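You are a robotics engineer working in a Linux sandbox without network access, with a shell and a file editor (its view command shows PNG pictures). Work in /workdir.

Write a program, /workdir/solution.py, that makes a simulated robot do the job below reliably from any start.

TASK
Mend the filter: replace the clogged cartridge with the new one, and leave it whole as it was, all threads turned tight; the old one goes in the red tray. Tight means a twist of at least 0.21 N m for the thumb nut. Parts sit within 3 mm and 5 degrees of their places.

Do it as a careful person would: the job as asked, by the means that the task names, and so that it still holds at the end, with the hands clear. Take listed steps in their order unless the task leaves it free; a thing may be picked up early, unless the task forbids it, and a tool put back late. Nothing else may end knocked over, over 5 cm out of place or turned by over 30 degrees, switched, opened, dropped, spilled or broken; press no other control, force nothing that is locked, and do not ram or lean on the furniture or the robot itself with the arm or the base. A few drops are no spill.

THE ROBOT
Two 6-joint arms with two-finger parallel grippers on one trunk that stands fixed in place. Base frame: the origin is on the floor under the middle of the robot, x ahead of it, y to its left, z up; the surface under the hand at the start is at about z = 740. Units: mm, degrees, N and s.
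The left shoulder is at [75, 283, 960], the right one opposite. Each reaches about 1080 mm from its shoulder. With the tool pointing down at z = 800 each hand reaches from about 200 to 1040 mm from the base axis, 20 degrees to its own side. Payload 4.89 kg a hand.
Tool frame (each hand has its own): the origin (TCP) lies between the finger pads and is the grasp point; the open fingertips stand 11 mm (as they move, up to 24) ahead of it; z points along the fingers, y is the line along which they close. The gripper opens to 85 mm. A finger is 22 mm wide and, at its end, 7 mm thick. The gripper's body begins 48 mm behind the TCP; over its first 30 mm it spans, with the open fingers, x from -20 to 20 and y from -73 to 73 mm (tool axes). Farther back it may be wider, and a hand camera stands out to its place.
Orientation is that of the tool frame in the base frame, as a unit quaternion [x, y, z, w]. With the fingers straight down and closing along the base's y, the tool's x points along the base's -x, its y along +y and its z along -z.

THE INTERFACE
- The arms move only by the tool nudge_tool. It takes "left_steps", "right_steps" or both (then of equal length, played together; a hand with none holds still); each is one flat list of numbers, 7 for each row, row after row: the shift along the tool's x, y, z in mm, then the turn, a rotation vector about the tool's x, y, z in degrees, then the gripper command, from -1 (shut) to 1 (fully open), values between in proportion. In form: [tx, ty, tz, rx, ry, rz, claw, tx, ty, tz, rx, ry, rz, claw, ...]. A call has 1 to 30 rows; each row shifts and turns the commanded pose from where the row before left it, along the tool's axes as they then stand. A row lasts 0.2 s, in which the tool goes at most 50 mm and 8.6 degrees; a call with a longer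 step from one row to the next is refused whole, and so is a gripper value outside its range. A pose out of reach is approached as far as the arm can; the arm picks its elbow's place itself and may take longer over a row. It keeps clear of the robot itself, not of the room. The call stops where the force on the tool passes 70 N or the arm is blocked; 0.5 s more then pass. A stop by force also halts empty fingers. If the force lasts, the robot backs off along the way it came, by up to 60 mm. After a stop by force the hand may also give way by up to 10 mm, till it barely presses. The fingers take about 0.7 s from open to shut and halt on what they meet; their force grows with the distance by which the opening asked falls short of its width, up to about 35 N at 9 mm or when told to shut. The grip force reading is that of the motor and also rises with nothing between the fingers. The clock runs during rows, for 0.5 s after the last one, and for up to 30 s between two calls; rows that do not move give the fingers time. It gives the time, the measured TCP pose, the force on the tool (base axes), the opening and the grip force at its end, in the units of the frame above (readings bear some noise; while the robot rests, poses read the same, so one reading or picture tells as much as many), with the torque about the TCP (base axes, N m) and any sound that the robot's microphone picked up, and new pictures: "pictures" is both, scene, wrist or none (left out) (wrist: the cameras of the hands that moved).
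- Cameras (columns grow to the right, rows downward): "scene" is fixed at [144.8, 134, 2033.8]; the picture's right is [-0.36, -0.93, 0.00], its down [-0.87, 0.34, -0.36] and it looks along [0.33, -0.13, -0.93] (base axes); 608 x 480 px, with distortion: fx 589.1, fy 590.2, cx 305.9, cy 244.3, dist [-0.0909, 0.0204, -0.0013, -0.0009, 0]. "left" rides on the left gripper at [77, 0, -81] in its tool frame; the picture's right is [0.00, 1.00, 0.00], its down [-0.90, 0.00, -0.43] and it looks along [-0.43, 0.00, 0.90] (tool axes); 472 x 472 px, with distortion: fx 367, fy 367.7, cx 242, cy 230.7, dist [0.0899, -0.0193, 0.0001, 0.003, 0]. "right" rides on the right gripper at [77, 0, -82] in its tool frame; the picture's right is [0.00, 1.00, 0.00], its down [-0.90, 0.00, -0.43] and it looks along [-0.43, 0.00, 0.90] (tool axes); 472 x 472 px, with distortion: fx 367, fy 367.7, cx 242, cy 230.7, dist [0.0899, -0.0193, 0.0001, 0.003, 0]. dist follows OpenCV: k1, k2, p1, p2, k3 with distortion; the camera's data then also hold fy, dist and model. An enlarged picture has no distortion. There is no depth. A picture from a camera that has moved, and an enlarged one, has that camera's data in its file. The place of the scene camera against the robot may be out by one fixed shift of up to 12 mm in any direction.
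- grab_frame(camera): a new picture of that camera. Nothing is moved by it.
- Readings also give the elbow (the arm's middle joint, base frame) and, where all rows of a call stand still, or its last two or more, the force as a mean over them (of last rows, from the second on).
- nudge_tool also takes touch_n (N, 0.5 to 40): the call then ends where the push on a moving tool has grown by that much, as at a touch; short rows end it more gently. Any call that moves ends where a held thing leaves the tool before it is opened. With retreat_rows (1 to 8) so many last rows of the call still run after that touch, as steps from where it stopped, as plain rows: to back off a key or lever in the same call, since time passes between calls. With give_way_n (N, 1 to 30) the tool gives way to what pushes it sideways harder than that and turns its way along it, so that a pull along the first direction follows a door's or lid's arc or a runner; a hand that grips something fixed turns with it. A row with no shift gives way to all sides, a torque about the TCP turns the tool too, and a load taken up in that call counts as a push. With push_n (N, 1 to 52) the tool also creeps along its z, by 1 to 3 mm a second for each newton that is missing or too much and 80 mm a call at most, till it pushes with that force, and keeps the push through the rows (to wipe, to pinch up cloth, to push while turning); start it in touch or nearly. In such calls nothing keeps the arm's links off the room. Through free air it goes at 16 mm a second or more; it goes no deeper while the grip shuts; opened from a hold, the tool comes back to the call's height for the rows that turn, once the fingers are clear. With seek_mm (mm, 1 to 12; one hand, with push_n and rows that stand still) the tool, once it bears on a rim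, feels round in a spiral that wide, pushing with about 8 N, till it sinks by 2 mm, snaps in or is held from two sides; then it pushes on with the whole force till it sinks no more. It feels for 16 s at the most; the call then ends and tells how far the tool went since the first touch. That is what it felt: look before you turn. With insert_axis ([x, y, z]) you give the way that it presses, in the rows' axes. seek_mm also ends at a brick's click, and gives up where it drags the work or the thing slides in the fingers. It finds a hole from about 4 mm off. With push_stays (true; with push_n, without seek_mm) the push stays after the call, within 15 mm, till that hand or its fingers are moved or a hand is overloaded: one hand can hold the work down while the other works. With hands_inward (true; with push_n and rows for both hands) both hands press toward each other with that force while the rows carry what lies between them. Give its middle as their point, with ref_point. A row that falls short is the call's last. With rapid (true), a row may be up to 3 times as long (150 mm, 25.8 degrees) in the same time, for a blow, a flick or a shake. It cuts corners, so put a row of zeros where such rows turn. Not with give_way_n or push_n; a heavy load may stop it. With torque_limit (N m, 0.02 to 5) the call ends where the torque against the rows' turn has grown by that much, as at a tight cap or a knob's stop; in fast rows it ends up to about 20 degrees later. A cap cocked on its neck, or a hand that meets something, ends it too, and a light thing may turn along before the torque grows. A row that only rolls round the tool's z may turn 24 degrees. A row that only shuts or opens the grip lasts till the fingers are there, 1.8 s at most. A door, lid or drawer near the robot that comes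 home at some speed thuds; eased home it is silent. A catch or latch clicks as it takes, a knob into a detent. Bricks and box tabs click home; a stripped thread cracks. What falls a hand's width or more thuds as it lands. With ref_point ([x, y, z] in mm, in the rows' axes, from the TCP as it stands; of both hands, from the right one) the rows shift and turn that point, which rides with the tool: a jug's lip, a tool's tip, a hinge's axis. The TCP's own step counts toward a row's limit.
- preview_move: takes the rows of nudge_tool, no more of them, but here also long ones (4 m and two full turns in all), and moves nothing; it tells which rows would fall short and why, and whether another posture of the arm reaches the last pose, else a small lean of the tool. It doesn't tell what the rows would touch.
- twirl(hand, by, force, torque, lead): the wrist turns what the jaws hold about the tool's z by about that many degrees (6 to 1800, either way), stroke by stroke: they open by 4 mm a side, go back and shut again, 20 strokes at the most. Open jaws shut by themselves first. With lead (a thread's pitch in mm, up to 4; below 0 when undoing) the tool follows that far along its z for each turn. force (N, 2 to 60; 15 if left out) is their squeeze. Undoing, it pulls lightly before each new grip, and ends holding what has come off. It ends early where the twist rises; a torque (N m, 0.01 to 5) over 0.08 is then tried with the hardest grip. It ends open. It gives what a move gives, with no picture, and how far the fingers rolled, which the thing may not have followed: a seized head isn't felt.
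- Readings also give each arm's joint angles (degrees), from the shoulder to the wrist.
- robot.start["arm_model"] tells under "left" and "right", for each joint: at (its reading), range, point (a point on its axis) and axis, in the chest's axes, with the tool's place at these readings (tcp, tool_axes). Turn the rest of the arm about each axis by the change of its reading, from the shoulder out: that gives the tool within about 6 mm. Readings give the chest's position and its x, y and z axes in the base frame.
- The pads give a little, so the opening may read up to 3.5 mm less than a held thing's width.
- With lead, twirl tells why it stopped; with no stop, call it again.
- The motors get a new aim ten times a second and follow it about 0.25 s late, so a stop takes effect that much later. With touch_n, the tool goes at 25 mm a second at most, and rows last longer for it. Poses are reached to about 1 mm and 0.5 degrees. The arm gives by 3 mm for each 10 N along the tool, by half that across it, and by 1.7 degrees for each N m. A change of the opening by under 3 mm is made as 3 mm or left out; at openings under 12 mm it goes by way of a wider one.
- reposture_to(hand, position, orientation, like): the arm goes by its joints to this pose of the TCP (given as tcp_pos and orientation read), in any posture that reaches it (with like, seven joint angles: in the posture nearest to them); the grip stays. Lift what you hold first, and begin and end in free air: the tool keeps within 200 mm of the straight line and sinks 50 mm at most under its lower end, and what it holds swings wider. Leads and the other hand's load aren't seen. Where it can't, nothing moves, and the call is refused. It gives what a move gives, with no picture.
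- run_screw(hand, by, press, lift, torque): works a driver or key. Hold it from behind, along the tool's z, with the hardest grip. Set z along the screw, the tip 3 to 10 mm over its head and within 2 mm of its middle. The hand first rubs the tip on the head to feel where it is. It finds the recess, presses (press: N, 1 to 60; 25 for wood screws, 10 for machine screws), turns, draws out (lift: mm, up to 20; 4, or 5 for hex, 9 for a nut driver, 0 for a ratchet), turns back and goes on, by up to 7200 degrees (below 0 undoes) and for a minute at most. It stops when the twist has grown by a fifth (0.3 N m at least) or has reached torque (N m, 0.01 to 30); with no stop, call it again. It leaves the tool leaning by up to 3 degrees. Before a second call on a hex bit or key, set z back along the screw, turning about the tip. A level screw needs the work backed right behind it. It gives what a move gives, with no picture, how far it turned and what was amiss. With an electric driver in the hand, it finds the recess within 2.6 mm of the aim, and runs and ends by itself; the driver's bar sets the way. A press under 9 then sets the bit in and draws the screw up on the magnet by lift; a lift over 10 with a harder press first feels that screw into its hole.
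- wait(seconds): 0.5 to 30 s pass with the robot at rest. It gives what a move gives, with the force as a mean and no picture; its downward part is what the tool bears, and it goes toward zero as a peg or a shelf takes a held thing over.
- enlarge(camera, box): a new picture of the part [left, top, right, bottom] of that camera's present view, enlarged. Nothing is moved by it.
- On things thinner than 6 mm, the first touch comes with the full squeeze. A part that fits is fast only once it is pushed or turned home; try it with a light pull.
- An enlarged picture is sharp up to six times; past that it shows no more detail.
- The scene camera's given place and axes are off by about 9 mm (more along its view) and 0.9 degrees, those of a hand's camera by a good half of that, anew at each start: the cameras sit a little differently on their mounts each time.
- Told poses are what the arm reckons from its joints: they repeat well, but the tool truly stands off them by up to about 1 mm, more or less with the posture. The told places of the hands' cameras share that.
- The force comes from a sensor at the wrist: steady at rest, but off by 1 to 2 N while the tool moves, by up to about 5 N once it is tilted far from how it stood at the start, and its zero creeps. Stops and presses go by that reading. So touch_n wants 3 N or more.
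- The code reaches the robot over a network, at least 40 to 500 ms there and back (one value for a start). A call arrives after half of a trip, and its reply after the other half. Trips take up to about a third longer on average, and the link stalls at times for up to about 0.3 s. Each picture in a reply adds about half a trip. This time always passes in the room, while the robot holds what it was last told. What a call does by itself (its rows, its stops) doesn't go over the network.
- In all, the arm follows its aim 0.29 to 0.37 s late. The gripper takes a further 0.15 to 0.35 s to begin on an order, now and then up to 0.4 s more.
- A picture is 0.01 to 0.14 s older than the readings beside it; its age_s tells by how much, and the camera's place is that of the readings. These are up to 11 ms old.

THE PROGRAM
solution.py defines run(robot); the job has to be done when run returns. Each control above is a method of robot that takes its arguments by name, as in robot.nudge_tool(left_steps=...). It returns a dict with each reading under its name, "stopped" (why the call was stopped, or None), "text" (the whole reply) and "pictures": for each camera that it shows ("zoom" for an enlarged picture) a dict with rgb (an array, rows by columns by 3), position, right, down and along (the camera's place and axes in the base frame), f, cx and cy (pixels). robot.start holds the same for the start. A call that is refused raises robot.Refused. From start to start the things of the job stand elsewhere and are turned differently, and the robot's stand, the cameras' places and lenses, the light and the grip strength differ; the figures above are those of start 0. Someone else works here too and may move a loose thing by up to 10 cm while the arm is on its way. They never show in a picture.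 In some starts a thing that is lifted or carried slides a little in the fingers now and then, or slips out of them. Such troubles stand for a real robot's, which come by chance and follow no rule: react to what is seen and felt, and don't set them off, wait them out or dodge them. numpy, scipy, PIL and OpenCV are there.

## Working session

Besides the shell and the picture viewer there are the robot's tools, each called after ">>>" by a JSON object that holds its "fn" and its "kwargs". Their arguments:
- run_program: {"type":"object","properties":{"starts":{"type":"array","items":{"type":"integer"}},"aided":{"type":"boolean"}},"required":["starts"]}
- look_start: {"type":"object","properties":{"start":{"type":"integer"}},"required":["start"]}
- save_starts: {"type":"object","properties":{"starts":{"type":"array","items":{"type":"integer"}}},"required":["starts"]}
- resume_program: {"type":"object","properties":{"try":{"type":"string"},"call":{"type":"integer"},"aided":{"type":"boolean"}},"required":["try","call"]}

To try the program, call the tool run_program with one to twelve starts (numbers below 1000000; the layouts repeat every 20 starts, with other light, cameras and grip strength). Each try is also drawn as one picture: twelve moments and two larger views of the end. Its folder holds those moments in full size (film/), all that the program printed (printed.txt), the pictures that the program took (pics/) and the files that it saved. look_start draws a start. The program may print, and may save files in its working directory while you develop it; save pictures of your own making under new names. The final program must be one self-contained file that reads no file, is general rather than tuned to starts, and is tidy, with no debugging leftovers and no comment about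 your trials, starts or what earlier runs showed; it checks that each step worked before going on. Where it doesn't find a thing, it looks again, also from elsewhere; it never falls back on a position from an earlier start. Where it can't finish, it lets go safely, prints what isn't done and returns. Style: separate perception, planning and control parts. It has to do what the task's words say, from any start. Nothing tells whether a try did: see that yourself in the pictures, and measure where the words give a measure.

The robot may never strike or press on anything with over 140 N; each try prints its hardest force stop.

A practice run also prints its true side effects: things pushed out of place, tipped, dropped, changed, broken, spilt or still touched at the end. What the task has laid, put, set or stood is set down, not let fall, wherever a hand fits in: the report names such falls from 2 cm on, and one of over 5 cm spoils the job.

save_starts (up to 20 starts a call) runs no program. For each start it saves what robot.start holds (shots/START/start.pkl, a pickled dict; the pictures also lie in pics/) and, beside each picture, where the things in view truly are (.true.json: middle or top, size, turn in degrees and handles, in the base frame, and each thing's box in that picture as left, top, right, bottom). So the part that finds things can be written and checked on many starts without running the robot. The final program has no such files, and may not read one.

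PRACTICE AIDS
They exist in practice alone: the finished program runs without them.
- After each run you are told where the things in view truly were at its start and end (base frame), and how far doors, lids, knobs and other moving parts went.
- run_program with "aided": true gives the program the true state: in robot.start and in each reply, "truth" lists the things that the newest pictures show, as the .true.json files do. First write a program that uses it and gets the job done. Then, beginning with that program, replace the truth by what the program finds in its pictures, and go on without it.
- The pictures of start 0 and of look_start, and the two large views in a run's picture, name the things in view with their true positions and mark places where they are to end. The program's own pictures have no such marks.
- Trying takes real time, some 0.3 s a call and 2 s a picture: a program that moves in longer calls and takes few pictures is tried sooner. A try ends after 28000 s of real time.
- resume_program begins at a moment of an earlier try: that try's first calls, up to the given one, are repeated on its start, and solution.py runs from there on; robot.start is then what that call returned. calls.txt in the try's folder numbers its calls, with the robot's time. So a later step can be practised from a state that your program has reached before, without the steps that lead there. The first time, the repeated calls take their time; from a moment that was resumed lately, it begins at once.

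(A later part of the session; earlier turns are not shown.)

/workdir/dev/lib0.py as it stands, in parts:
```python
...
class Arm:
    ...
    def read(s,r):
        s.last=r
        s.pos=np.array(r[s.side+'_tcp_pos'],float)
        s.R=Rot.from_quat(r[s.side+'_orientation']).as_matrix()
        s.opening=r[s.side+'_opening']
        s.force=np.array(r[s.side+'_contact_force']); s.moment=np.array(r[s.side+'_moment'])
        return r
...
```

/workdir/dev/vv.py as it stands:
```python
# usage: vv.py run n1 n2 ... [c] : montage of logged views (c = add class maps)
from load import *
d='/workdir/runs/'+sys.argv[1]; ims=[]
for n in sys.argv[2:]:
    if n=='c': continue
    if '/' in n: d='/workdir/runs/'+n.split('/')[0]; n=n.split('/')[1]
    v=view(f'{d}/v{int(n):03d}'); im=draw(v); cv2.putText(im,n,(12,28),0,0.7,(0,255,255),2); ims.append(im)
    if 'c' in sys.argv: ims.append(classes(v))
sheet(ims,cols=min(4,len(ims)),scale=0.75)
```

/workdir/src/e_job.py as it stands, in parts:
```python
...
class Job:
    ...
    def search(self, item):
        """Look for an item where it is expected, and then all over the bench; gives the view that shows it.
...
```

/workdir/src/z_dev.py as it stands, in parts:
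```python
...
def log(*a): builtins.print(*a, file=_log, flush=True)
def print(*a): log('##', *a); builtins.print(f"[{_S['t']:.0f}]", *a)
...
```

>>> {"fn": "run_program", "kwargs": {"starts": [32,33,34,35,36,37,38,39,40,41], "aided": true}}

```text
start 32: the program ran to its end; ended at 927 s after 539 calls; force stops 0; side effects: none; picture: runs/017_start32/film.png
truly, at the start (base frame, mm): new cartridge middle [669.0, 85.0, 770.0], turned 134.0 degrees; clear sleeve middle [533.0, 0.0, 798.0], turned -90.0 degrees; filter lid middle [533.0, 0.0, 837.0], turned -90.0 degrees; clamp bar middle [533.0, 0.0, 854.0], turned -90.0 degrees; thumb nut middle [533.0, 60.0, 869.0], turned -90.0 degrees; thumb nut middle [533.0, -60.0, 869.0], turned -90.0 degrees; clogged cartridge middle [533.0, 0.0, 792.0], turned -90.0 degrees; red tray top [588.0, -300.0, 744.0], turned 180.0 degrees; red tray middle [588.0, -300.0, 757.0], turned -90.0 degrees
truly, at the end (base frame, mm): new cartridge middle [533.0, -1.0, 792.0], turned 134.0 degrees; clear sleeve middle [534.0, 0.0, 798.0], turned -91.0 degrees; filter lid middle [534.0, 1.0, 837.0], turned -90.0 degrees; clamp bar middle [534.0, -1.0, 854.0], turned -90.0 degrees; thumb nut middle [533.0, 60.0, 869.0], turned -63.0 degrees; clogged cartridge middle [587.0, -299.0, 774.0], turned 180.0 degrees; red tray top [588.0, -300.0, 744.0], turned 180.0 degrees; red tray middle [588.0, -300.0, 757.0], turned -90.0 degrees; plastic plant pot middle [728.0, -600.0, 800.0], turned -90.0 degrees
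[489] The sleeve: it isn't where it was seen.
[924] The filter is mended.
time 927.2 calls 539

start 33: the program ran to its end; ended at 1061 s after 531 calls; force stops 0; side effects: none; picture: runs/017_start33/film.png
truly, at the start (base frame, mm): new cartridge middle [718.0, 218.0, 770.0], turned 57.0 degrees; clear sleeve middle [583.0, 50.0, 798.0], turned -90.0 degrees; filter lid middle [583.0, 50.0, 837.0], turned -90.0 degrees; clamp bar middle [583.0, 50.0, 854.0], turned -90.0 degrees; thumb nut middle [583.0, 110.0, 869.0], turned -90.0 degrees; thumb nut middle [583.0, -10.0, 869.0], turned -90.0 degrees; clogged cartridge middle [583.0, 50.0, 792.0], turned -90.0 degrees; red tray top [638.0, -250.0, 744.0], turned 180.0 degrees; red tray middle [638.0, -250.0, 757.0], turned -90.0 degrees
truly, at the end (base frame, mm): new cartridge middle [583.0, 49.0, 792.0], turned 57.0 degrees; clear sleeve middle [583.0, 51.0, 798.0], turned -90.0 degrees; filter lid middle [583.0, 52.0, 837.0], turned -90.0 degrees; clamp bar middle [583.0, 50.0, 854.0], turned -90.0 degrees; thumb nut middle [583.0, 110.0, 869.0], turned -63.0 degrees; thumb nut middle [583.0, -10.0, 869.0], turned -62.0 degrees; clogged cartridge middle [637.0, -249.0, 774.0], turned -180.0 degrees; red tray top [638.0, -250.0, 744.0], turned 180.0 degrees; red tray middle [638.0, -250.0, 757.0], turned -90.0 degrees
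[1057] The filter is mended.
time 1060.7 calls 531

start 34: the program ran to its end; ended at 1012 s after 529 calls; force stops 0; side effects: none; picture: runs/017_start34/film.png
truly, at the start (base frame, mm): new cartridge middle [620.0, 244.0, 770.0], turned -16.0 degrees; clear sleeve middle [483.0, -50.0, 798.0], turned -90.0 degrees; filter lid middle [483.0, -50.0, 837.0], turned -90.0 degrees; clamp bar middle [483.0, -50.0, 854.0], turned -90.0 degrees; thumb nut middle [483.0, 10.0, 869.0], turned -90.0 degrees; thumb nut middle [483.0, -110.0, 869.0], turned -90.0 degrees; clogged cartridge middle [483.0, -50.0, 792.0], turned -90.0 degrees; red tray top [538.0, -350.0, 744.0], turned -180.0 degrees; red tray middle [538.0, -350.0, 757.0], turned -90.0 degrees; leaflet middle [845.0, -155.0, 873.0], turned -75.0 degrees; plastic plant pot middle [678.0, -650.0, 800.0], turned -90.0 degrees
truly, at the end (base frame, mm): new cartridge middle [484.0, -50.0, 792.0], turned -10.0 degrees; clear sleeve middle [484.0, -49.0, 798.0], turned -90.0 degrees; filter lid middle [483.0, -49.0, 837.0], turned -90.0 degrees; clamp bar middle [484.0, -50.0, 854.0], turned -90.0 degrees; thumb nut middle [483.0, 10.0, 869.0], turned -64.0 degrees; thumb nut middle [483.0, -110.0, 869.0], turned -60.0 degrees; clogged cartridge middle [540.0, -350.0, 774.0], turned 175.0 degrees; red tray top [538.0, -350.0, 744.0], turned -180.0 degrees; red tray middle [538.0, -350.0, 757.0], turned -90.0 degrees; plastic plant pot middle [678.0, -650.0, 800.0], turned -90.0 degrees
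[666] not seen on its seat
[1008] The filter is mended.
time 1011.5 calls 529

start 35: the program ran to its end; ended at 1030 s after 560 calls; force stops 0; side effects: none; picture: runs/017_start35/film.png
truly, at the start (base frame, mm): new cartridge middle [460.0, 26.0, 770.0], turned 2.0 degrees; clear sleeve middle [583.0, 0.0, 798.0], turned -90.0 degrees; filter lid middle [583.0, 0.0, 837.0], turned -90.0 degrees; clamp bar middle [583.0, 0.0, 854.0], turned -90.0 degrees; thumb nut middle [583.0, 60.0, 869.0], turned -90.0 degrees; thumb nut middle [583.0, -60.0, 869.0], turned -90.0 degrees; clogged cartridge middle [583.0, 0.0, 792.0], turned -90.0 degrees; red tray top [638.0, -300.0, 744.0], turned 180.0 degrees; red tray middle [638.0, -300.0, 757.0], turned -90.0 degrees
truly, at the end (base frame, mm): new cartridge middle [583.0, -1.0, 792.0], turned 2.0 degrees; clear sleeve middle [584.0, 0.0, 798.0], turned -90.0 degrees; filter lid middle [583.0, 1.0, 837.0], turned -84.0 degrees; clamp bar middle [582.0, -1.0, 854.0], turned -90.0 degrees; thumb nut middle [583.0, 60.0, 869.0], turned -64.0 degrees; thumb nut middle [583.0, -60.0, 869.0], turned -58.0 degrees; clogged cartridge middle [640.0, -300.0, 774.0], turned -180.0 degrees; red tray top [638.0, -300.0, 744.0], turned 180.0 degrees; red tray middle [638.0, -300.0, 757.0], turned -90.0 degrees
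[650] The clamp bar: it slipped out of the fingers.
[1025] The filter is mended.
time 1029.6 calls 560

start 36: the program ran to its end; ended at 809 s after 447 calls; force stops 0; side effects: rf bar is still touched; picture: runs/017_start36/film.png
truly, at the start (base frame, mm): new cartridge middle [508.0, 173.0, 770.0], turned 100.0 degrees; clear sleeve middle [533.0, 0.0, 798.0], turned -90.0 degrees; filter lid middle [533.0, 0.0, 837.0], turned -90.0 degrees; clamp bar middle [533.0, 0.0, 854.0], turned -90.0 degrees; thumb nut middle [533.0, 60.0, 869.0], turned -90.0 degrees; thumb nut middle [533.0, -60.0, 869.0], turned -90.0 degrees; clogged cartridge middle [533.0, 0.0, 792.0], turned -90.0 degrees; red tray top [588.0, -300.0, 744.0], turned 180.0 degrees; red tray middle [588.0, -300.0, 757.0], turned -90.0 degrees; leaflet middle [882.0, -80.0, 873.0], turned -79.0 degrees
truly, at the end (base frame, mm): new cartridge middle [534.0, 0.0, 792.0], turned 100.0 degrees; clear sleeve middle [533.0, 0.0, 798.0], turned -90.0 degrees; filter lid middle [534.0, 0.0, 837.0], turned -90.0 degrees; clamp bar middle [507.0, -419.0, 1061.0], turned 180.0 degrees; thumb nut middle [574.0, -170.0, 748.0], turned -45.0 degrees; thumb nut middle [484.0, -171.0, 748.0], turned -45.0 degrees; clogged cartridge middle [589.0, -301.0, 774.0], turned -180.0 degrees; red tray top [588.0, -300.0, 744.0], turned 180.0 degrees; red tray middle [588.0, -300.0, 757.0], turned -90.0 degrees; plastic plant pot middle [728.0, -600.0, 800.0], turned -90.0 degrees
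[635] The clamp bar: it stays -78 mm over its seat.
[650] The clamp bar: it doesn't come to bear.
[664] The clamp bar: it doesn't come to bear.
[678] The clamp bar: it doesn't come to bear.
[692] The clamp bar: it doesn't come to bear.
[706] The clamp bar: it doesn't come to bear.
[720] The clamp bar: it doesn't come to bear.
[733] The clamp bar: it doesn't come to bear.
[747] The clamp bar: it doesn't come to bear.
[761] The clamp bar: it doesn't come to bear.
[774] The clamp bar: it doesn't come to bear.
[789] The clamp bar: it doesn't come to bear.
[789] Stopped: the clamp bar couldn't be handled. Not done: fit the bar; screw the first nut on; screw the second nut on; tighten the second nut; tighten the first nut; try the second nut again; check the filter and the tray.
time 808.7 calls 447

start 37: the program ran to its end; ended at 1009 s after 543 calls; force stops 0; side effects: none; picture: runs/017_start37/film.png
truly, at the start (base frame, mm): new cartridge middle [629.0, 275.0, 770.0], turned -87.0 degrees; clear sleeve middle [583.0, -100.0, 798.0], turned -90.0 degrees; filter lid middle [583.0, -100.0, 837.0], turned -90.0 degrees; clamp bar middle [583.0, -100.0, 854.0], turned -90.0 degrees; thumb nut middle [583.0, -40.0, 869.0], turned -90.0 degrees; thumb nut middle [583.0, -160.0, 869.0], turned -90.0 degrees; red tray top [638.0, -400.0, 744.0], turned 180.0 degrees; red tray middle [638.0, -400.0, 757.0], turned -90.0 degrees; leaflet middle [962.0, -236.0, 873.0], turned -98.0 degrees
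truly, at the end (base frame, mm): new cartridge middle [583.0, -100.0, 792.0], turned -85.0 degrees; clear sleeve middle [583.0, -100.0, 798.0], turned -90.0 degrees; filter lid middle [583.0, -100.0, 837.0], turned -90.0 degrees; clamp bar middle [583.0, -101.0, 854.0], turned -90.0 degrees; thumb nut middle [583.0, -40.0, 869.0], turned -59.0 degrees; thumb nut middle [583.0, -160.0, 869.0], turned -42.0 degrees; clogged cartridge middle [638.0, -400.0, 774.0], turned 179.0 degrees; red tray top [638.0, -400.0, 744.0], turned 180.0 degrees; red tray middle [638.0, -400.0, 757.0], turned -90.0 degrees
[482] The new cartridge: the fingers missed it.
[1006] The filter is mended.
time 1008.7 calls 543

start 38: the program ran to its end; ended at 960 s after 550 calls; force stops 0; side effects: none; picture: runs/017_start38/film.png
truly, at the start (base frame, mm): new cartridge middle [449.0, 157.0, 770.0], turned 124.0 degrees; clear sleeve middle [633.0, -100.0, 798.0], turned -90.0 degrees; filter lid middle [633.0, -100.0, 837.0], turned -90.0 degrees; clamp bar middle [633.0, -100.0, 854.0], turned -90.0 degrees; thumb nut middle [633.0, -40.0, 869.0], turned -90.0 degrees; thumb nut middle [633.0, -160.0, 869.0], turned -90.0 degrees; clogged cartridge middle [633.0, -100.0, 792.0], turned -90.0 degrees; red tray top [688.0, -400.0, 744.0], turned 180.0 degrees; red tray middle [688.0, -400.0, 757.0], turned -90.0 degrees
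truly, at the end (base frame, mm): new cartridge middle [632.0, -100.0, 792.0], turned 124.0 degrees; clamp bar middle [633.0, -101.0, 854.0], turned -90.0 degrees; thumb nut middle [633.0, -40.0, 869.0], turned -62.0 degrees; thumb nut middle [633.0, -160.0, 869.0], turned -41.0 degrees; clogged cartridge middle [690.0, -400.0, 774.0], turned -180.0 degrees; red tray top [688.0, -400.0, 744.0], turned 180.0 degrees; red tray middle [688.0, -400.0, 757.0], turned -90.0 degrees
[957] The filter is mended.
time 960.1 calls 550

start 39: the program ran to its end; ended at 1045 s after 551 calls; force stops 0; side effects: none; picture: runs/017_start39/film.png
truly, at the start (base frame, mm): new cartridge middle [598.0, 215.0, 770.0], turned -7.0 degrees; clear sleeve middle [483.0, 0.0, 798.0], turned -90.0 degrees; filter lid middle [483.0, 0.0, 837.0], turned -90.0 degrees; clamp bar middle [483.0, 0.0, 854.0], turned -90.0 degrees; thumb nut middle [483.0, 60.0, 869.0], turned -90.0 degrees; thumb nut middle [483.0, -60.0, 869.0], turned -90.0 degrees; clogged cartridge middle [483.0, 0.0, 792.0], turned -90.0 degrees; red tray top [538.0, -300.0, 744.0], turned 180.0 degrees; red tray middle [538.0, -300.0, 757.0], turned -90.0 degrees; leaflet middle [777.0, -24.0, 873.0], turned -94.0 degrees; plastic plant pot middle [678.0, -600.0, 800.0], turned -90.0 degrees
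truly, at the end (base frame, mm): new cartridge middle [484.0, 0.0, 792.0], turned -7.0 degrees; clear sleeve middle [484.0, 0.0, 798.0], turned -90.0 degrees; filter lid middle [484.0, 1.0, 837.0], turned -90.0 degrees; clamp bar middle [484.0, 0.0, 854.0], turned -90.0 degrees; thumb nut middle [483.0, 60.0, 869.0], turned -64.0 degrees; thumb nut middle [483.0, -60.0, 869.0], turned -64.0 degrees; clogged cartridge middle [540.0, -299.0, 774.0], turned 179.0 degrees; red tray top [538.0, -300.0, 744.0], turned 180.0 degrees; red tray middle [538.0, -300.0, 757.0], turned -90.0 degrees; plastic plant pot middle [678.0, -600.0, 800.0], turned -90.0 degrees
[545] The sleeve: it isn't where it was seen.
[1041] The filter is mended.
time 1044.6 calls 551

start 40: the program ran to its end; ended at 1046 s after 531 calls; force stops 0; side effects: none; picture: runs/017_start40/film.png
truly, at the start (base frame, mm): new cartridge middle [568.0, 231.0, 770.0], turned 109.0 degrees; clear sleeve middle [583.0, 50.0, 798.0], turned -90.0 degrees; filter lid middle [583.0, 50.0, 837.0], turned -90.0 degrees; clamp bar middle [583.0, 50.0, 854.0], turned -90.0 degrees; thumb nut middle [583.0, 110.0, 869.0], turned -90.0 degrees; thumb nut middle [583.0, -10.0, 869.0], turned -90.0 degrees; clogged cartridge middle [583.0, 50.0, 792.0], turned -90.0 degrees; red tray top [638.0, -250.0, 744.0], turned 180.0 degrees; red tray middle [638.0, -250.0, 757.0], turned -90.0 degrees; leaflet middle [909.0, 140.0, 873.0], turned -78.0 degrees
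truly, at the end (base frame, mm): new cartridge middle [583.0, 49.0, 792.0], turned 109.0 degrees; clear sleeve middle [584.0, 49.0, 798.0], turned -90.0 degrees; filter lid middle [584.0, 50.0, 837.0], turned -90.0 degrees; clamp bar middle [584.0, 49.0, 854.0], turned -90.0 degrees; thumb nut middle [583.0, 110.0, 869.0], turned -63.0 degrees; thumb nut middle [583.0, -10.0, 869.0], turned -57.0 degrees; clogged cartridge middle [637.0, -251.0, 774.0], turned 180.0 degrees; red tray top [638.0, -250.0, 744.0], turned 180.0 degrees; red tray middle [638.0, -250.0, 757.0], turned -90.0 degrees
[1042] The filter is mended.
time 1045.6 calls 531

start 41: the program ran to its end; ended at 950 s after 537 calls; force stops 0; side effects: none; picture: runs/017_start41/film.png
truly, at the start (base frame, mm): new cartridge middle [551.0, 317.0, 770.0], turned 114.0 degrees; clear sleeve middle [483.0, -100.0, 798.0], turned -90.0 degrees; filter lid middle [483.0, -100.0, 837.0], turned -90.0 degrees; clamp bar middle [483.0, -100.0, 854.0], turned -90.0 degrees; thumb nut middle [483.0, -40.0, 869.0], turned -90.0 degrees; thumb nut middle [483.0, -160.0, 869.0], turned -90.0 degrees; clogged cartridge middle [483.0, -100.0, 792.0], turned -90.0 degrees; red tray top [538.0, -400.0, 744.0], turned 180.0 degrees; leaflet middle [723.0, -236.0, 873.0], turned -91.0 degrees; red tray middle [538.0, -400.0, 757.0], turned -90.0 degrees
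truly, at the end (base frame, mm): new cartridge middle [483.0, -101.0, 792.0], turned 118.0 degrees; clear sleeve middle [482.0, -100.0, 798.0], turned -86.0 degrees; filter lid middle [482.0, -99.0, 837.0], turned -90.0 degrees; clamp bar middle [483.0, -100.0, 854.0], turned -90.0 degrees; thumb nut middle [483.0, -40.0, 869.0], turned -65.0 degrees; thumb nut middle [483.0, -160.0, 869.0], turned -45.0 degrees; clogged cartridge middle [539.0, -400.0, 774.0], turned -180.0 degrees; red tray top [538.0, -400.0, 744.0], turned 180.0 degrees; red tray middle [538.0, -400.0, 757.0], turned -90.0 degrees; leaflet middle [723.0, -236.0, 873.0], turned -91.0 degrees; plastic plant pot middle [678.0, -700.0, 800.0], turned -90.0 degrees
[947] The filter is mended.
time 949.5 calls 537
```

```bash
cd /workdir; awk '/>> take clamp bar/{n++} n>=2' runs/017_start36/log.txt | head -62 | cut -c1-215
```

```text
>> take clamp bar
    #337 t598 r [ 402.  -131.3 1068.8] yaw -0 tilt 0 w 23 d [0.3  1.05 0.5 ] op 85.1 F [0.4, -0.1, 0.1] Mz 0.0  
    VIEW v051 #338 clabar [403, -130, 746]; thunut [484, -171, 748]
  = sight 1.00 [ 401.77 -129.95  739.3 ] z-axis [0. 0. 1.] yaw 89.6
  = choose_grasp yaw 90 tilt 0 width 28 open 44 plain True
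    #340 t602 r [ 401.5 -129.7  934.2] yaw 90 tilt 0 w -67 d [ 0.27 -0.25  0.1 ] op 85.1 F [0.4, -0.5, -0.1] Mz 0.02  
    #341 t606 r [ 401.6 -129.6  841.5] yaw 90 tilt 0 w -67 d [ 0.17 -0.35 -1.2 ] op 85.1 F [0.5, -0.8, -0.1] Mz 0.02  {'touch_n': 6}
    VIEW v052 #342 clabar [403, -130, 746]; thunut [484, -171, 748]
  = sight 0.94 [ 402.61 -130.5   739.3 ] z-axis [0. 0. 1.] yaw 89.7
  = choose_grasp yaw 90 tilt 0 width 28 open 44 plain True
    #344 t609 r [ 401.7 -129.6  841.8] yaw 90 tilt 0 w -67 d [ 0.07 -0.35 -1.5 ] op 44.1 F [0.5, -0.7, -0.5] Mz 0.02  
    #345 t610 r [ 402.3 -130.3  841.7] yaw 90 tilt -0 w -67 d [ 0.31 -0.2  -1.4 ] op 44.1 F [0.2, -0.4, -0.4] Mz 0.01  
    #346 t614 r [ 402.5 -130.2  766.5] yaw 90 tilt -0 w -67 d [ 0.11 -0.3  -1.2 ] op 44.1 F [0.7, -0.8, -0.1] Mz 0.02  {'touch_n': 6}
    #347 t615 r [ 402.6 -130.3  766.8] yaw 90 tilt -0 w -67 d [ 0.01 -0.2  -1.5 ] op 28.1 F [1.1, -1.2, 0.4] Mz -0.03  
    VIEW v053 #348 clabar [405, -54, 746]; thunut [484, -171, 748]
  = gauge clamp bar was [ 0.2  0.  27.5] now [ 0.79 -0.   27.5 ]
    #349 t617 r [ 402.1 -130.2  786.3] yaw 90 tilt -0 w -67 d [ 0.51 -0.3  -1.  ] op 28.1 F [0.9, -0.9, -1.8] Mz -0.01  
>> insert clamp bar
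    #350 t619 r [ 402.4 -130.1  924.7] yaw 90 tilt -0 w -67 d [ 0.21 -0.4  -0.78] op 28.1 F [0.8, -0.7, -1.7] Mz 0.0  
    #351 t622 r [532.6  -0.8 924.9] yaw 90 tilt 0 w -60 d [-0.32  0.14 -0.98] op 28.1 F [0.4, -0.8, -1.8] Mz 0.02  
    VIEW v054 #352 newcar [534, 0, 792]; clesle [533, 0, 798]; fillid [534, 0, 837]; clabar [535, 76, 904]
  = gauge clamp bar was [ 0.79 -0.   27.5 ] now [ 0.79  0.   29.  ]
    #353 t624 r [531.8  -0.5 908.3] yaw 90 tilt 0 w -60 d [0.44 0.67 0.12] op 28.1 F [0.2, -0.8, -1.3] Mz 0.01  {'touch_n': 4}
    #354 t625 r [531.9   0.8 908. ] yaw 90 tilt 0 w -60 d [ 0.34 -0.63  0.42] op 28.1 F [0.3, -0.9, -1.5] Mz 0.01  
    #355 t626 r [532.5  -0.2 908.3] yaw 90 tilt 0 w -60 d [-0.26  0.37  0.12] op 28.1 F [0.2, -0.7, -1.3] Mz 0.02  
    VIEW v055 #356 newcar [534, 0, 792]; clesle [533, 0, 798]; fillid [534, 0, 837]; clabar [535, 76, 887]
  = gauge clamp bar was [ 0.79  0.   29.  ] now [ 0.79  0.   29.07]
    #357 t628 r [532.8   0.2 901.8] yaw 90 tilt -0 w -60 d [0. 0. 0.] op 28.1 F [0.3, -1.1, -1.7] Mz 0.01  the force on the tool changed by as muc {'touch_n': 4}
    VIEW v056 #358 newcar [534, 0, 792]; clesle [533, 0, 798]; fillid [534, 0, 837]; clabar [535, 77, 885] tilt 3
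  = gauge clamp bar was [ 0.79  0.   29.07] now [ 0.79 -0.   27.8 ]
  = lower 26.7
    SEEK #359 t634 r [532.5  -0.7 883.9] yaw 89 tilt -9 w -62 d [0. 0. 0.] op 28.1 F [-0.1, -1.4, 0.5] Mz 0.03  it sank and bears again, or is held fro m two sides; the commanded pose is now the measured one
    #360 t635 r [532.6  -0.6 883.5] yaw 89 tilt -9 w -63 d [0. 0. 0.] op 28.1 F [0.2, -0.6, -1.3] Mz 0.02  the force on the tool changed by as muc {'touch_n': 4}
    VIEW v057 #361 newcar [534, 0, 792]; clesle [533, 0, 798]; fillid [534, 0, 837]; clabar [535, 75, 889] tilt 20
  = gauge clamp bar was [ 0.79 -0.   27.8 ] now [ 12.47   0.01 101.49]
  = lower -77.9
## The clamp bar: it stays -78 mm over its seat.
>> park clamp bar
    #363 t638 r [ 533.    -0.5 1010.7] yaw 89 tilt -9 w -63 d [-0.4  -0.1  -0.31] op 28.1 F [0.4, -0.6, -1.7] Mz 0.03  
    #364 t640 r [ 402.  -134.3 1011.1] yaw 90 tilt -10 w -72 d [ 0.28 -0.66 -0.71] op 28.1 F [0.4, -1.0, -1.1] Mz 0.03  
    #365 t642 r [ 402.1 -134.2  934. ] yaw 90 tilt -10 w -72 d [-0.1  -0.1   0.21] op 28.1 F [0.4, -1.0, -1.4] Mz 0.03  
    VIEW v058 #366 clabar [404, -59, 941] tilt 21; thunut [484, -171, 748]
  = gauge clamp bar was [ 12.47   0.01 101.49] now None
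    #367 t646 r [ 402.2 -133.7  861.4] yaw 90 tilt -10 w -72 d [-0.2  -0.6  -0.49] op 28.1 F [0.0, -1.0, -0.9] Mz 0.03  {'touch_n': 4}
    #368 t650 r [ 401.8 -133.   832.2] yaw 90 tilt -10 w -72 d [ 0.2  -1.3   0.01] op 28.1 F [0.2, -0.8, -1.3] Mz 0.03  {'touch_n': 4}
## The clamp bar: it doesn't come to bear.
>> park clamp bar
    #370 t653 r [ 401.7 -133.4 1011.6] yaw 90 tilt -10 w -72 d [ 0.3 -0.9  0.1] op 28.1 F [0.1, -0.8, -1.6] Mz -0.01  
    #371 t654 r [ 402.2 -134.2 1012.3] yaw 90 tilt -10 w -73 d [ 0.08 -0.76 -0.6 ] op 28.1 F [-0.1, -0.9, -1.7] Mz 0.0  
    #372 t656 r [ 402.4 -134.4  934.5] yaw 90 tilt -10 w -73 d [-0.2   0.2   0.53] op 28.1 F [0.1, -0.9, -0.9] Mz 0.03  
    VIEW v059 #373 clabar [403, -59, 941] tilt 21; thunut [484, -171, 748]
  = gauge clamp bar was [ 12.47   0.01 101.49] now [ 12.51   0.01 101.67]
    #374 t660 r [ 402.3 -134.8  861.2] yaw 90 tilt -10 w -73 d [-0.1   0.6   0.52] op 28.1 F [-0.1, -0.6, -1.4] Mz 0.01  {'touch_n': 4}
    #375 t664 r [ 401.8 -134.5  833.8] yaw 90 tilt -10 w -73 d [ 0.4   0.3  -0.09] op 28.1 F [0.2, -0.7, -0.7] Mz 0.03  {'touch_n': 4}
## The clamp bar: it doesn't come to bear.
>> park clamp bar
    #377 t667 r [ 402.4 -134.  1013. ] yaw 90 tilt -10 w -73 d [-0.2  -0.2  -0.81] op 28.1 F [0.2, -0.6, -1.6] Mz 0.0  
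    #378 t668 r [ 402.3 -135.4 1013.2] yaw 90 tilt -10 w -73 d [-0.02  0.44 -1.01] op 28.1 F [0.2, -0.8, -1.4] Mz 0.01  
    #379 t670 r [ 402.3 -135.2  934.4] yaw 90 tilt -10 w -73 d [ 0.   -0.2   0.59] op 28.1 F [-0.1, -1.1, -1.0] Mz 0.04  
    VIEW v060 #380 clabar [403, -60, 941] tilt 21; thunut [484, -171, 748]
  = gauge clamp bar was [ 12.51   0.01 101.67] now [ 12.48   0.01 101.53]
    #381 t674 r [ 402.  -135.8  861.4] yaw 90 tilt -10 w -73 d [0.3  0.4  0.05] op 28.1 F [0.0, -0.9, -1.2] Mz 0.03  {'touch_n': 4}
```

```bash
cd /workdir; grep -h "is_at" runs/017_*/log.txt | sed 's/  = is_at //' | sort | awk '{printf "%s; ", $0} END{print ""}' | sed 's/score //g; s/off //g; s/  */ /g' | fold -w 4000
```

```text
clamp bar 0.43 [ 0.9 -0.01 -0. ]; clamp bar 0.44 [ 1.41 0.01 -0. ]; clamp bar 0.45 [-0.24 -0. -0. ]; clamp bar 0.47 [ 0.17 -1.23 -0. ]; clamp bar 0.47 [ 1.38 -0.01 -0. ]; clamp bar 0.48 [ 0.53 -0. -0. ]; clamp bar 0.48 [ 0.74 -0. -0. ]; clamp bar 0.49 [ 1.09 -0.01 -0. ]; clamp bar 0.50 [-0.22 -0.08 -0. ]; clamp bar 0.52 [ 1.17 0. -0. ]; clamp bar 0.53 [-0.73 0. -0. ]; clamp bar 0.54 [ 0.72 -0. -0. ]; clamp bar 0.55 [ 0.23 -0. -0. ]; clamp bar 0.57 [ 0.78 -9.33 -0. ]; clamp bar 0.58 [ 1.01 0.03 -0. ]; clamp bar 0.58 [-0.14 -0.74 -0. ]; clamp bar 0.59 [ 0.7 -1.57 -0. ]; clamp bar 0.60 [ 1.18 -0.01 -0. ]; lid 0.60 [ 0.25 1.21 -0. ]; lid 0.62 [-0.71 0.87 -0. ]; lid 0.64 [ 0.88 1.51 -0. ]; lid 0.65 [ 0.3 -1.39 -0. ]; lid 0.65 [-0.36 1. -0. ]; lid 0.67 [ 0.08 0.26 -0. ]; lid 0.67 [-0.48 1.72 -0. ]; lid 0.67 [-0.85 1.54 -0. ]; lid 0.68 [ 0.14 0.24 -0. ]; lid 0.68 [ 0.71 1.48 -0. ]; new cartridge 0.90 [-0.21 0.18 0. ]; new cartridge 0.91 [ 0.61 -0.11 0. ]; new cartridge 0.91 [-0.15 -0.25 0. ]; new cartridge 0.91 [-0.24 0.22 -0. ]; new cartridge 0.92 [ 0.18 0.97 -0.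 ]; new cartridge 0.92 [ 0.42 -0.37 0. ]; new cartridge 0.92 [-0.09 -0.17 0. ]; new cartridge 0.92 [-0.46 0.11 0. ]; new cartridge 0.92 [-0.83 -0.02 0. ]; new cartridge 0.93 [-0.51 -0.53 -0. ]; sleeve 0.73 [ 0.04 -0.01 0. ]; sleeve 0.73 [-0.67 0.98 0. ]; sleeve 0.73 [0.54 0.35 0. ]; sleeve 0.74 [-0.58 0.55 0. ]; sleeve 0.74 [0.25 0.09 0. ]; sleeve 0.75 [-0.82 -0.07 0. ]; sleeve 0.76 [ 0.19 -0.54 0. ]; sleeve 0.77 [ 0.86 -0.12 0. ]; sleeve 0.77 [-0.64 0.11 0. ]; sleeve 0.78 [ 0.03 -0.56 0. ]; thumb nut 0.43 [-2.17 1.24 0. ]; thumb nut 0.46 [ 0.32 -0.36 -0. ]; thumb nut 0.48 [-1.6 0.77 0. ]; thumb nut 0.49 [-0.58 -0.33 0. ]; thumb nut 0.50 [-0.33 0.01 -0. ]; thumb nut 0.51 [0.27 0.01 0. ]; thumb nut 0.52 [ 0.3 -0.29 -0. ]; thumb nut 0.52 [-0.3 -0.41 -0. ]; thumb nut 0.52 [-0.45 -0.25 0. ]; thumb nut 0.52 [-1.51 1.33 0. ]; thumb nut 0.53 [-0.18 0.26 0. ]; thumb nut 0.53 [-0.57 -0.32 0. ]; thumb nut 0.54 [ 0.14 -0.58 -0. ]; thumb nut 0.55 [-0.47 -0.75 0. ]; thumb nut 0.57 [-0.11 -0.2 -0. ]; thumb nut 0.57 [-1.06 -1.08 0. ]; thumb nut 0.58 [-0.61 -0.44 0. ]; thumb nut 0.61 [-0.62 0.69 0. ]; 
```

```bash
cd /workdir/dev; grep -h -B1 "gauge clamp bar" ../runs/017_start34/log.txt | cut -c1-120 | head -20; grep -B4 "not seen" ../runs/017_start34/log.txt | cut -c1-200; python3 vv.py 017_start36 53 57 017_start34/$(grep -B3 "not seen" ../runs/017_start34/log.txt | grep -o "VIEW v[0-9]*" | tail -1 | cut -c7-) 017_start34/$(grep -B1 "gauge clamp bar" ../runs/017_start34/log.txt | grep -o "VIEW v[0-9]*" | sed -n 3p | cut -c7-) c
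```

```text
    VIEW v021 #174 clesle [483, -50, 798]; fillid [483, -50, 837]; clabar [484, -50, 854]; clocar [483, -50, 792]
  = gauge clamp bar was [ 0.67  0.   26.6 ] now [ 0.61  0.   26.6 ]
--
    VIEW v022 #180 clabar [364, -299, 821]; thunut [373, -169, 748]; thunut [444, -219, 748]
  = gauge clamp bar was [ 0.61  0.   26.6 ] now [ 0.62 -0.01 33.66]
--
    VIEW v053 #349 clabar [364, -299, 746]; thunut [444, -219, 748]
  = gauge clamp bar was [ 0.62  0.   26.6 ] now [ 0.57 -0.   26.6 ]
--
    VIEW v054 #353 newcar [484, -50, 792]; clesle [484, -49, 798]; fillid [483, -49, 837]; clabar [483, -50, 905]
  = gauge clamp bar was [ 0.57 -0.   26.6 ] now [ 0.57  0.   27.92]
--
    VIEW v055 #355 newcar [484, -50, 792]; clesle [484, -49, 798]; fillid [483, -49, 837]; clabar [483, -50, 887]
  = gauge clamp bar was [ 0.57  0.   27.92] now [ 0.57  0.   27.62]
    #360 t664 r [438.1 -51.6 934.7] yaw 0 tilt 0 w 30 d [0.11 1.33 0.1 ] op 44.4 F [0.3, -0.1, -0.3] Mz 0.01  
    #361 t666 r [438.2 -51.4 934.8] yaw 0 tilt -0 w 29 d [-0.1 -0.2 -0.1] op 85.1 F [0.3, -0.1, -0.1] Mz 0.0  
    VIEW v056 #362 newcar [484, -50, 792]; clesle [484, -49, 798]; fillid [483, -49, 837]; clabar [484, -50, 854]
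  = is_at clamp bar score 0.57 off [ 0.78 -9.33 -0.  ]
## not seen on its seat
```

View /workdir/v.png

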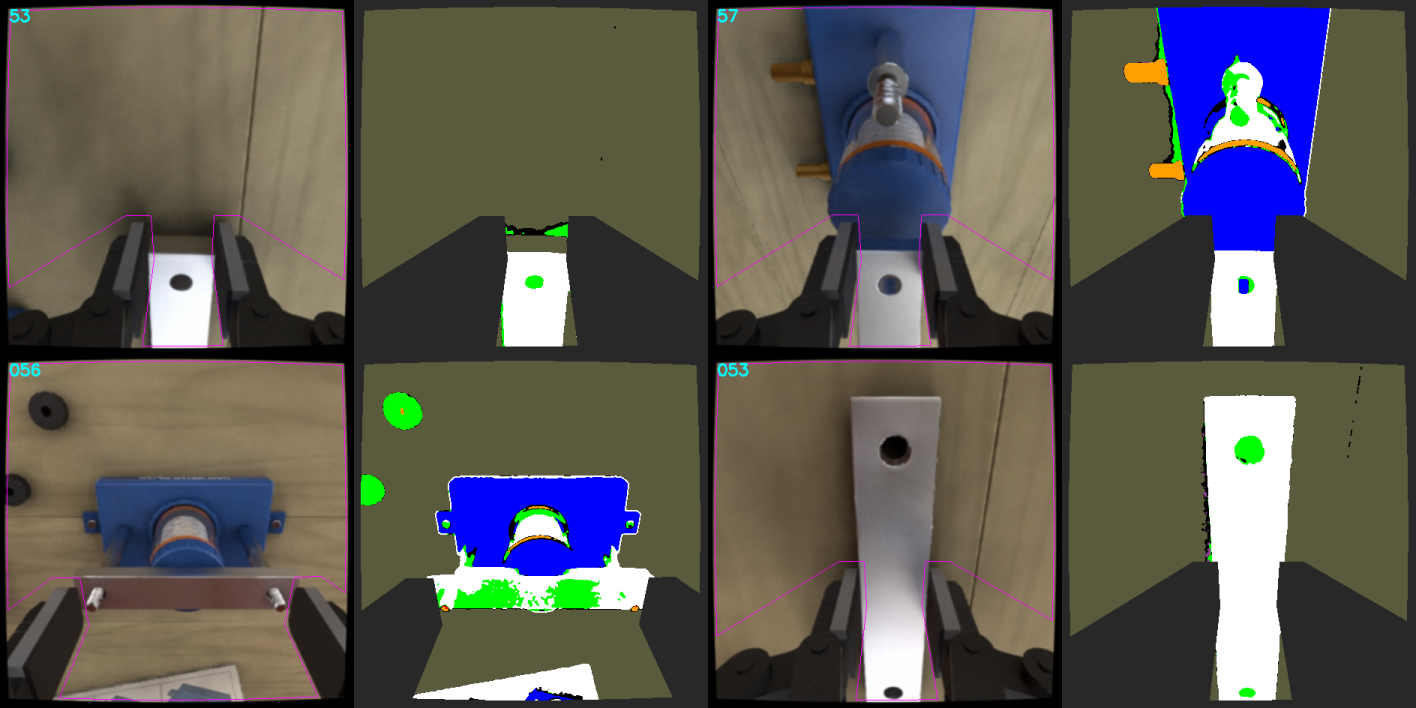

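```bash
cd /workdir; for s in 32 39; do grep -B9 "isn't where" runs/017_start$s/log.txt | grep -v "^    #" | cut -c1-170; done; grep -B5 -A6 "slipped" runs/017_start35/log.txt | cut -c1-190; echo; python3 - <<'EOF'
import glob,re,collections
c=collections.Counter(); big=[]
for f in sorted(glob.glob('/workdir/runs/01[67]_*/log.txt')):
    L=open(f).read().split('\n'); last=None
    for i,l in enumerate(L):
        if 'choose_grasp' in l: last=l.split()[-1]
        if l.startswith('>>') : last=None
        if '= gauge' in l:
            name=re.search(r'gauge (.*) was',l).group(1)
            if last: c[name,last,'None' in l]+=1
            if last and 'None' in l: big.append((f[14:-8],L[i-1].split()[1],name,last))
            last=None
print(sorted(c.items())); print(big)
EOF
```

```text
>> take sleeve
    VIEW v040 #284 clesle [404, 20, 776]
  = sight 0.86 [404.04  21.02 739.9 ] z-axis [0. 0. 1.] yaw -0.0
  = choose_grasp yaw 90 tilt 0 width 58 open 74 plain True
    VIEW v041 #288 newcar [533, -1, 792]; clesle [442, 59, 776]
  = sight 0.80 [442.66  59.46 739.9 ] z-axis [0. 0. 1.] yaw -0.0
## The sleeve: it isn't where it was seen.
    VIEW v042 #289 newcar [484, 0, 792]; clesle [363, 20, 776]
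  = sight 0.89 [363.55  21.35 740.1 ] z-axis [0. 0. 1.] yaw -0.0
  = choose_grasp yaw 90 tilt 0 width 58 open 74 plain True
    VIEW v043 #293 newcar [484, 0, 792]; clesle [394, 84, 776]
  = sight 0.84 [394.63  84.42 740.1 ] z-axis [0. 0. 1.] yaw -0.0
## The sleeve: it isn't where it was seen.
    VIEW v056 #360 clabar [454, -130, 746]; thunut [534, -169, 748]
  = gauge clamp bar was [ 1.08 -0.   26.9 ] now [ 1.06  0.   26.9 ]
    #361 t649 r [ 453.5 -128.7  786.1] yaw 90 tilt 0 w -69 d [ 0.33 -0.98 -0.6 ] op 28.0 F [0.0, -0.3, -1.8] Mz -0.04  
>> insert clamp bar
    #362 t650 r [ 453.3 -128.7  873. ] yaw 89 tilt -0 w -69 d [0. 0. 0.] op 0.0 F [-0.4, -0.8, -0.2] Mz -0.02  the held thing left the tool; the comma 
## The clamp bar: it slipped out of the fingers.
    #363 t652 r [ 453.5 -128.7  872.9] yaw 89 tilt -0 w -69 d [-0.2  0.   0.1] op 44.0 F [-0.5, -0.4, 0.0] Mz -0.03  
>> take clamp bar
    #365 t654 r [ 453.1 -128.9  935.2] yaw 89 tilt -0 w -69 d [ 0.2  0.2 -0.7] op 44.0 F [-0.2, -0.2, 0.4] Mz -0.03  
    #366 t657 r [ 453.2 -128.8 1068.9] yaw 0 tilt 0 w 21 d [0.1 0.1 0.6] op 44.0 F [-1.1, 0.2, -0.6] Mz -0.02  
    #367 t659 r [ 453.2 -128.8 1068.8] yaw -0 tilt 0 w 21 d [0.  0.  0.1] op 85.1 F [-1.1, 0.1, -0.5] Mz -0.03  
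    VIEW v057 #368 clabar [453, -130, 746]; thunut [534, -169, 748]

[(('clamp bar', 'False', False), 6), (('clamp bar', 'True', False), 21), (('clogged cartridge', 'False', False), 8), (('clogged cartridge', 'True', False), 9), (('lid', 'True', False), 15), (('new cartridge', 'False', False), 7), (('new cartridge', 'True', False), 34), (('sleeve', 'False', False), 7), (('sleeve', 'False', True), 1), (('sleeve', 'True', False), 14), (('thumb nut', 'False', False), 8), (('thumb nut', 'True', False), 30)]
[('016_start5', 'v121', 'sleeve', 'False')]
```

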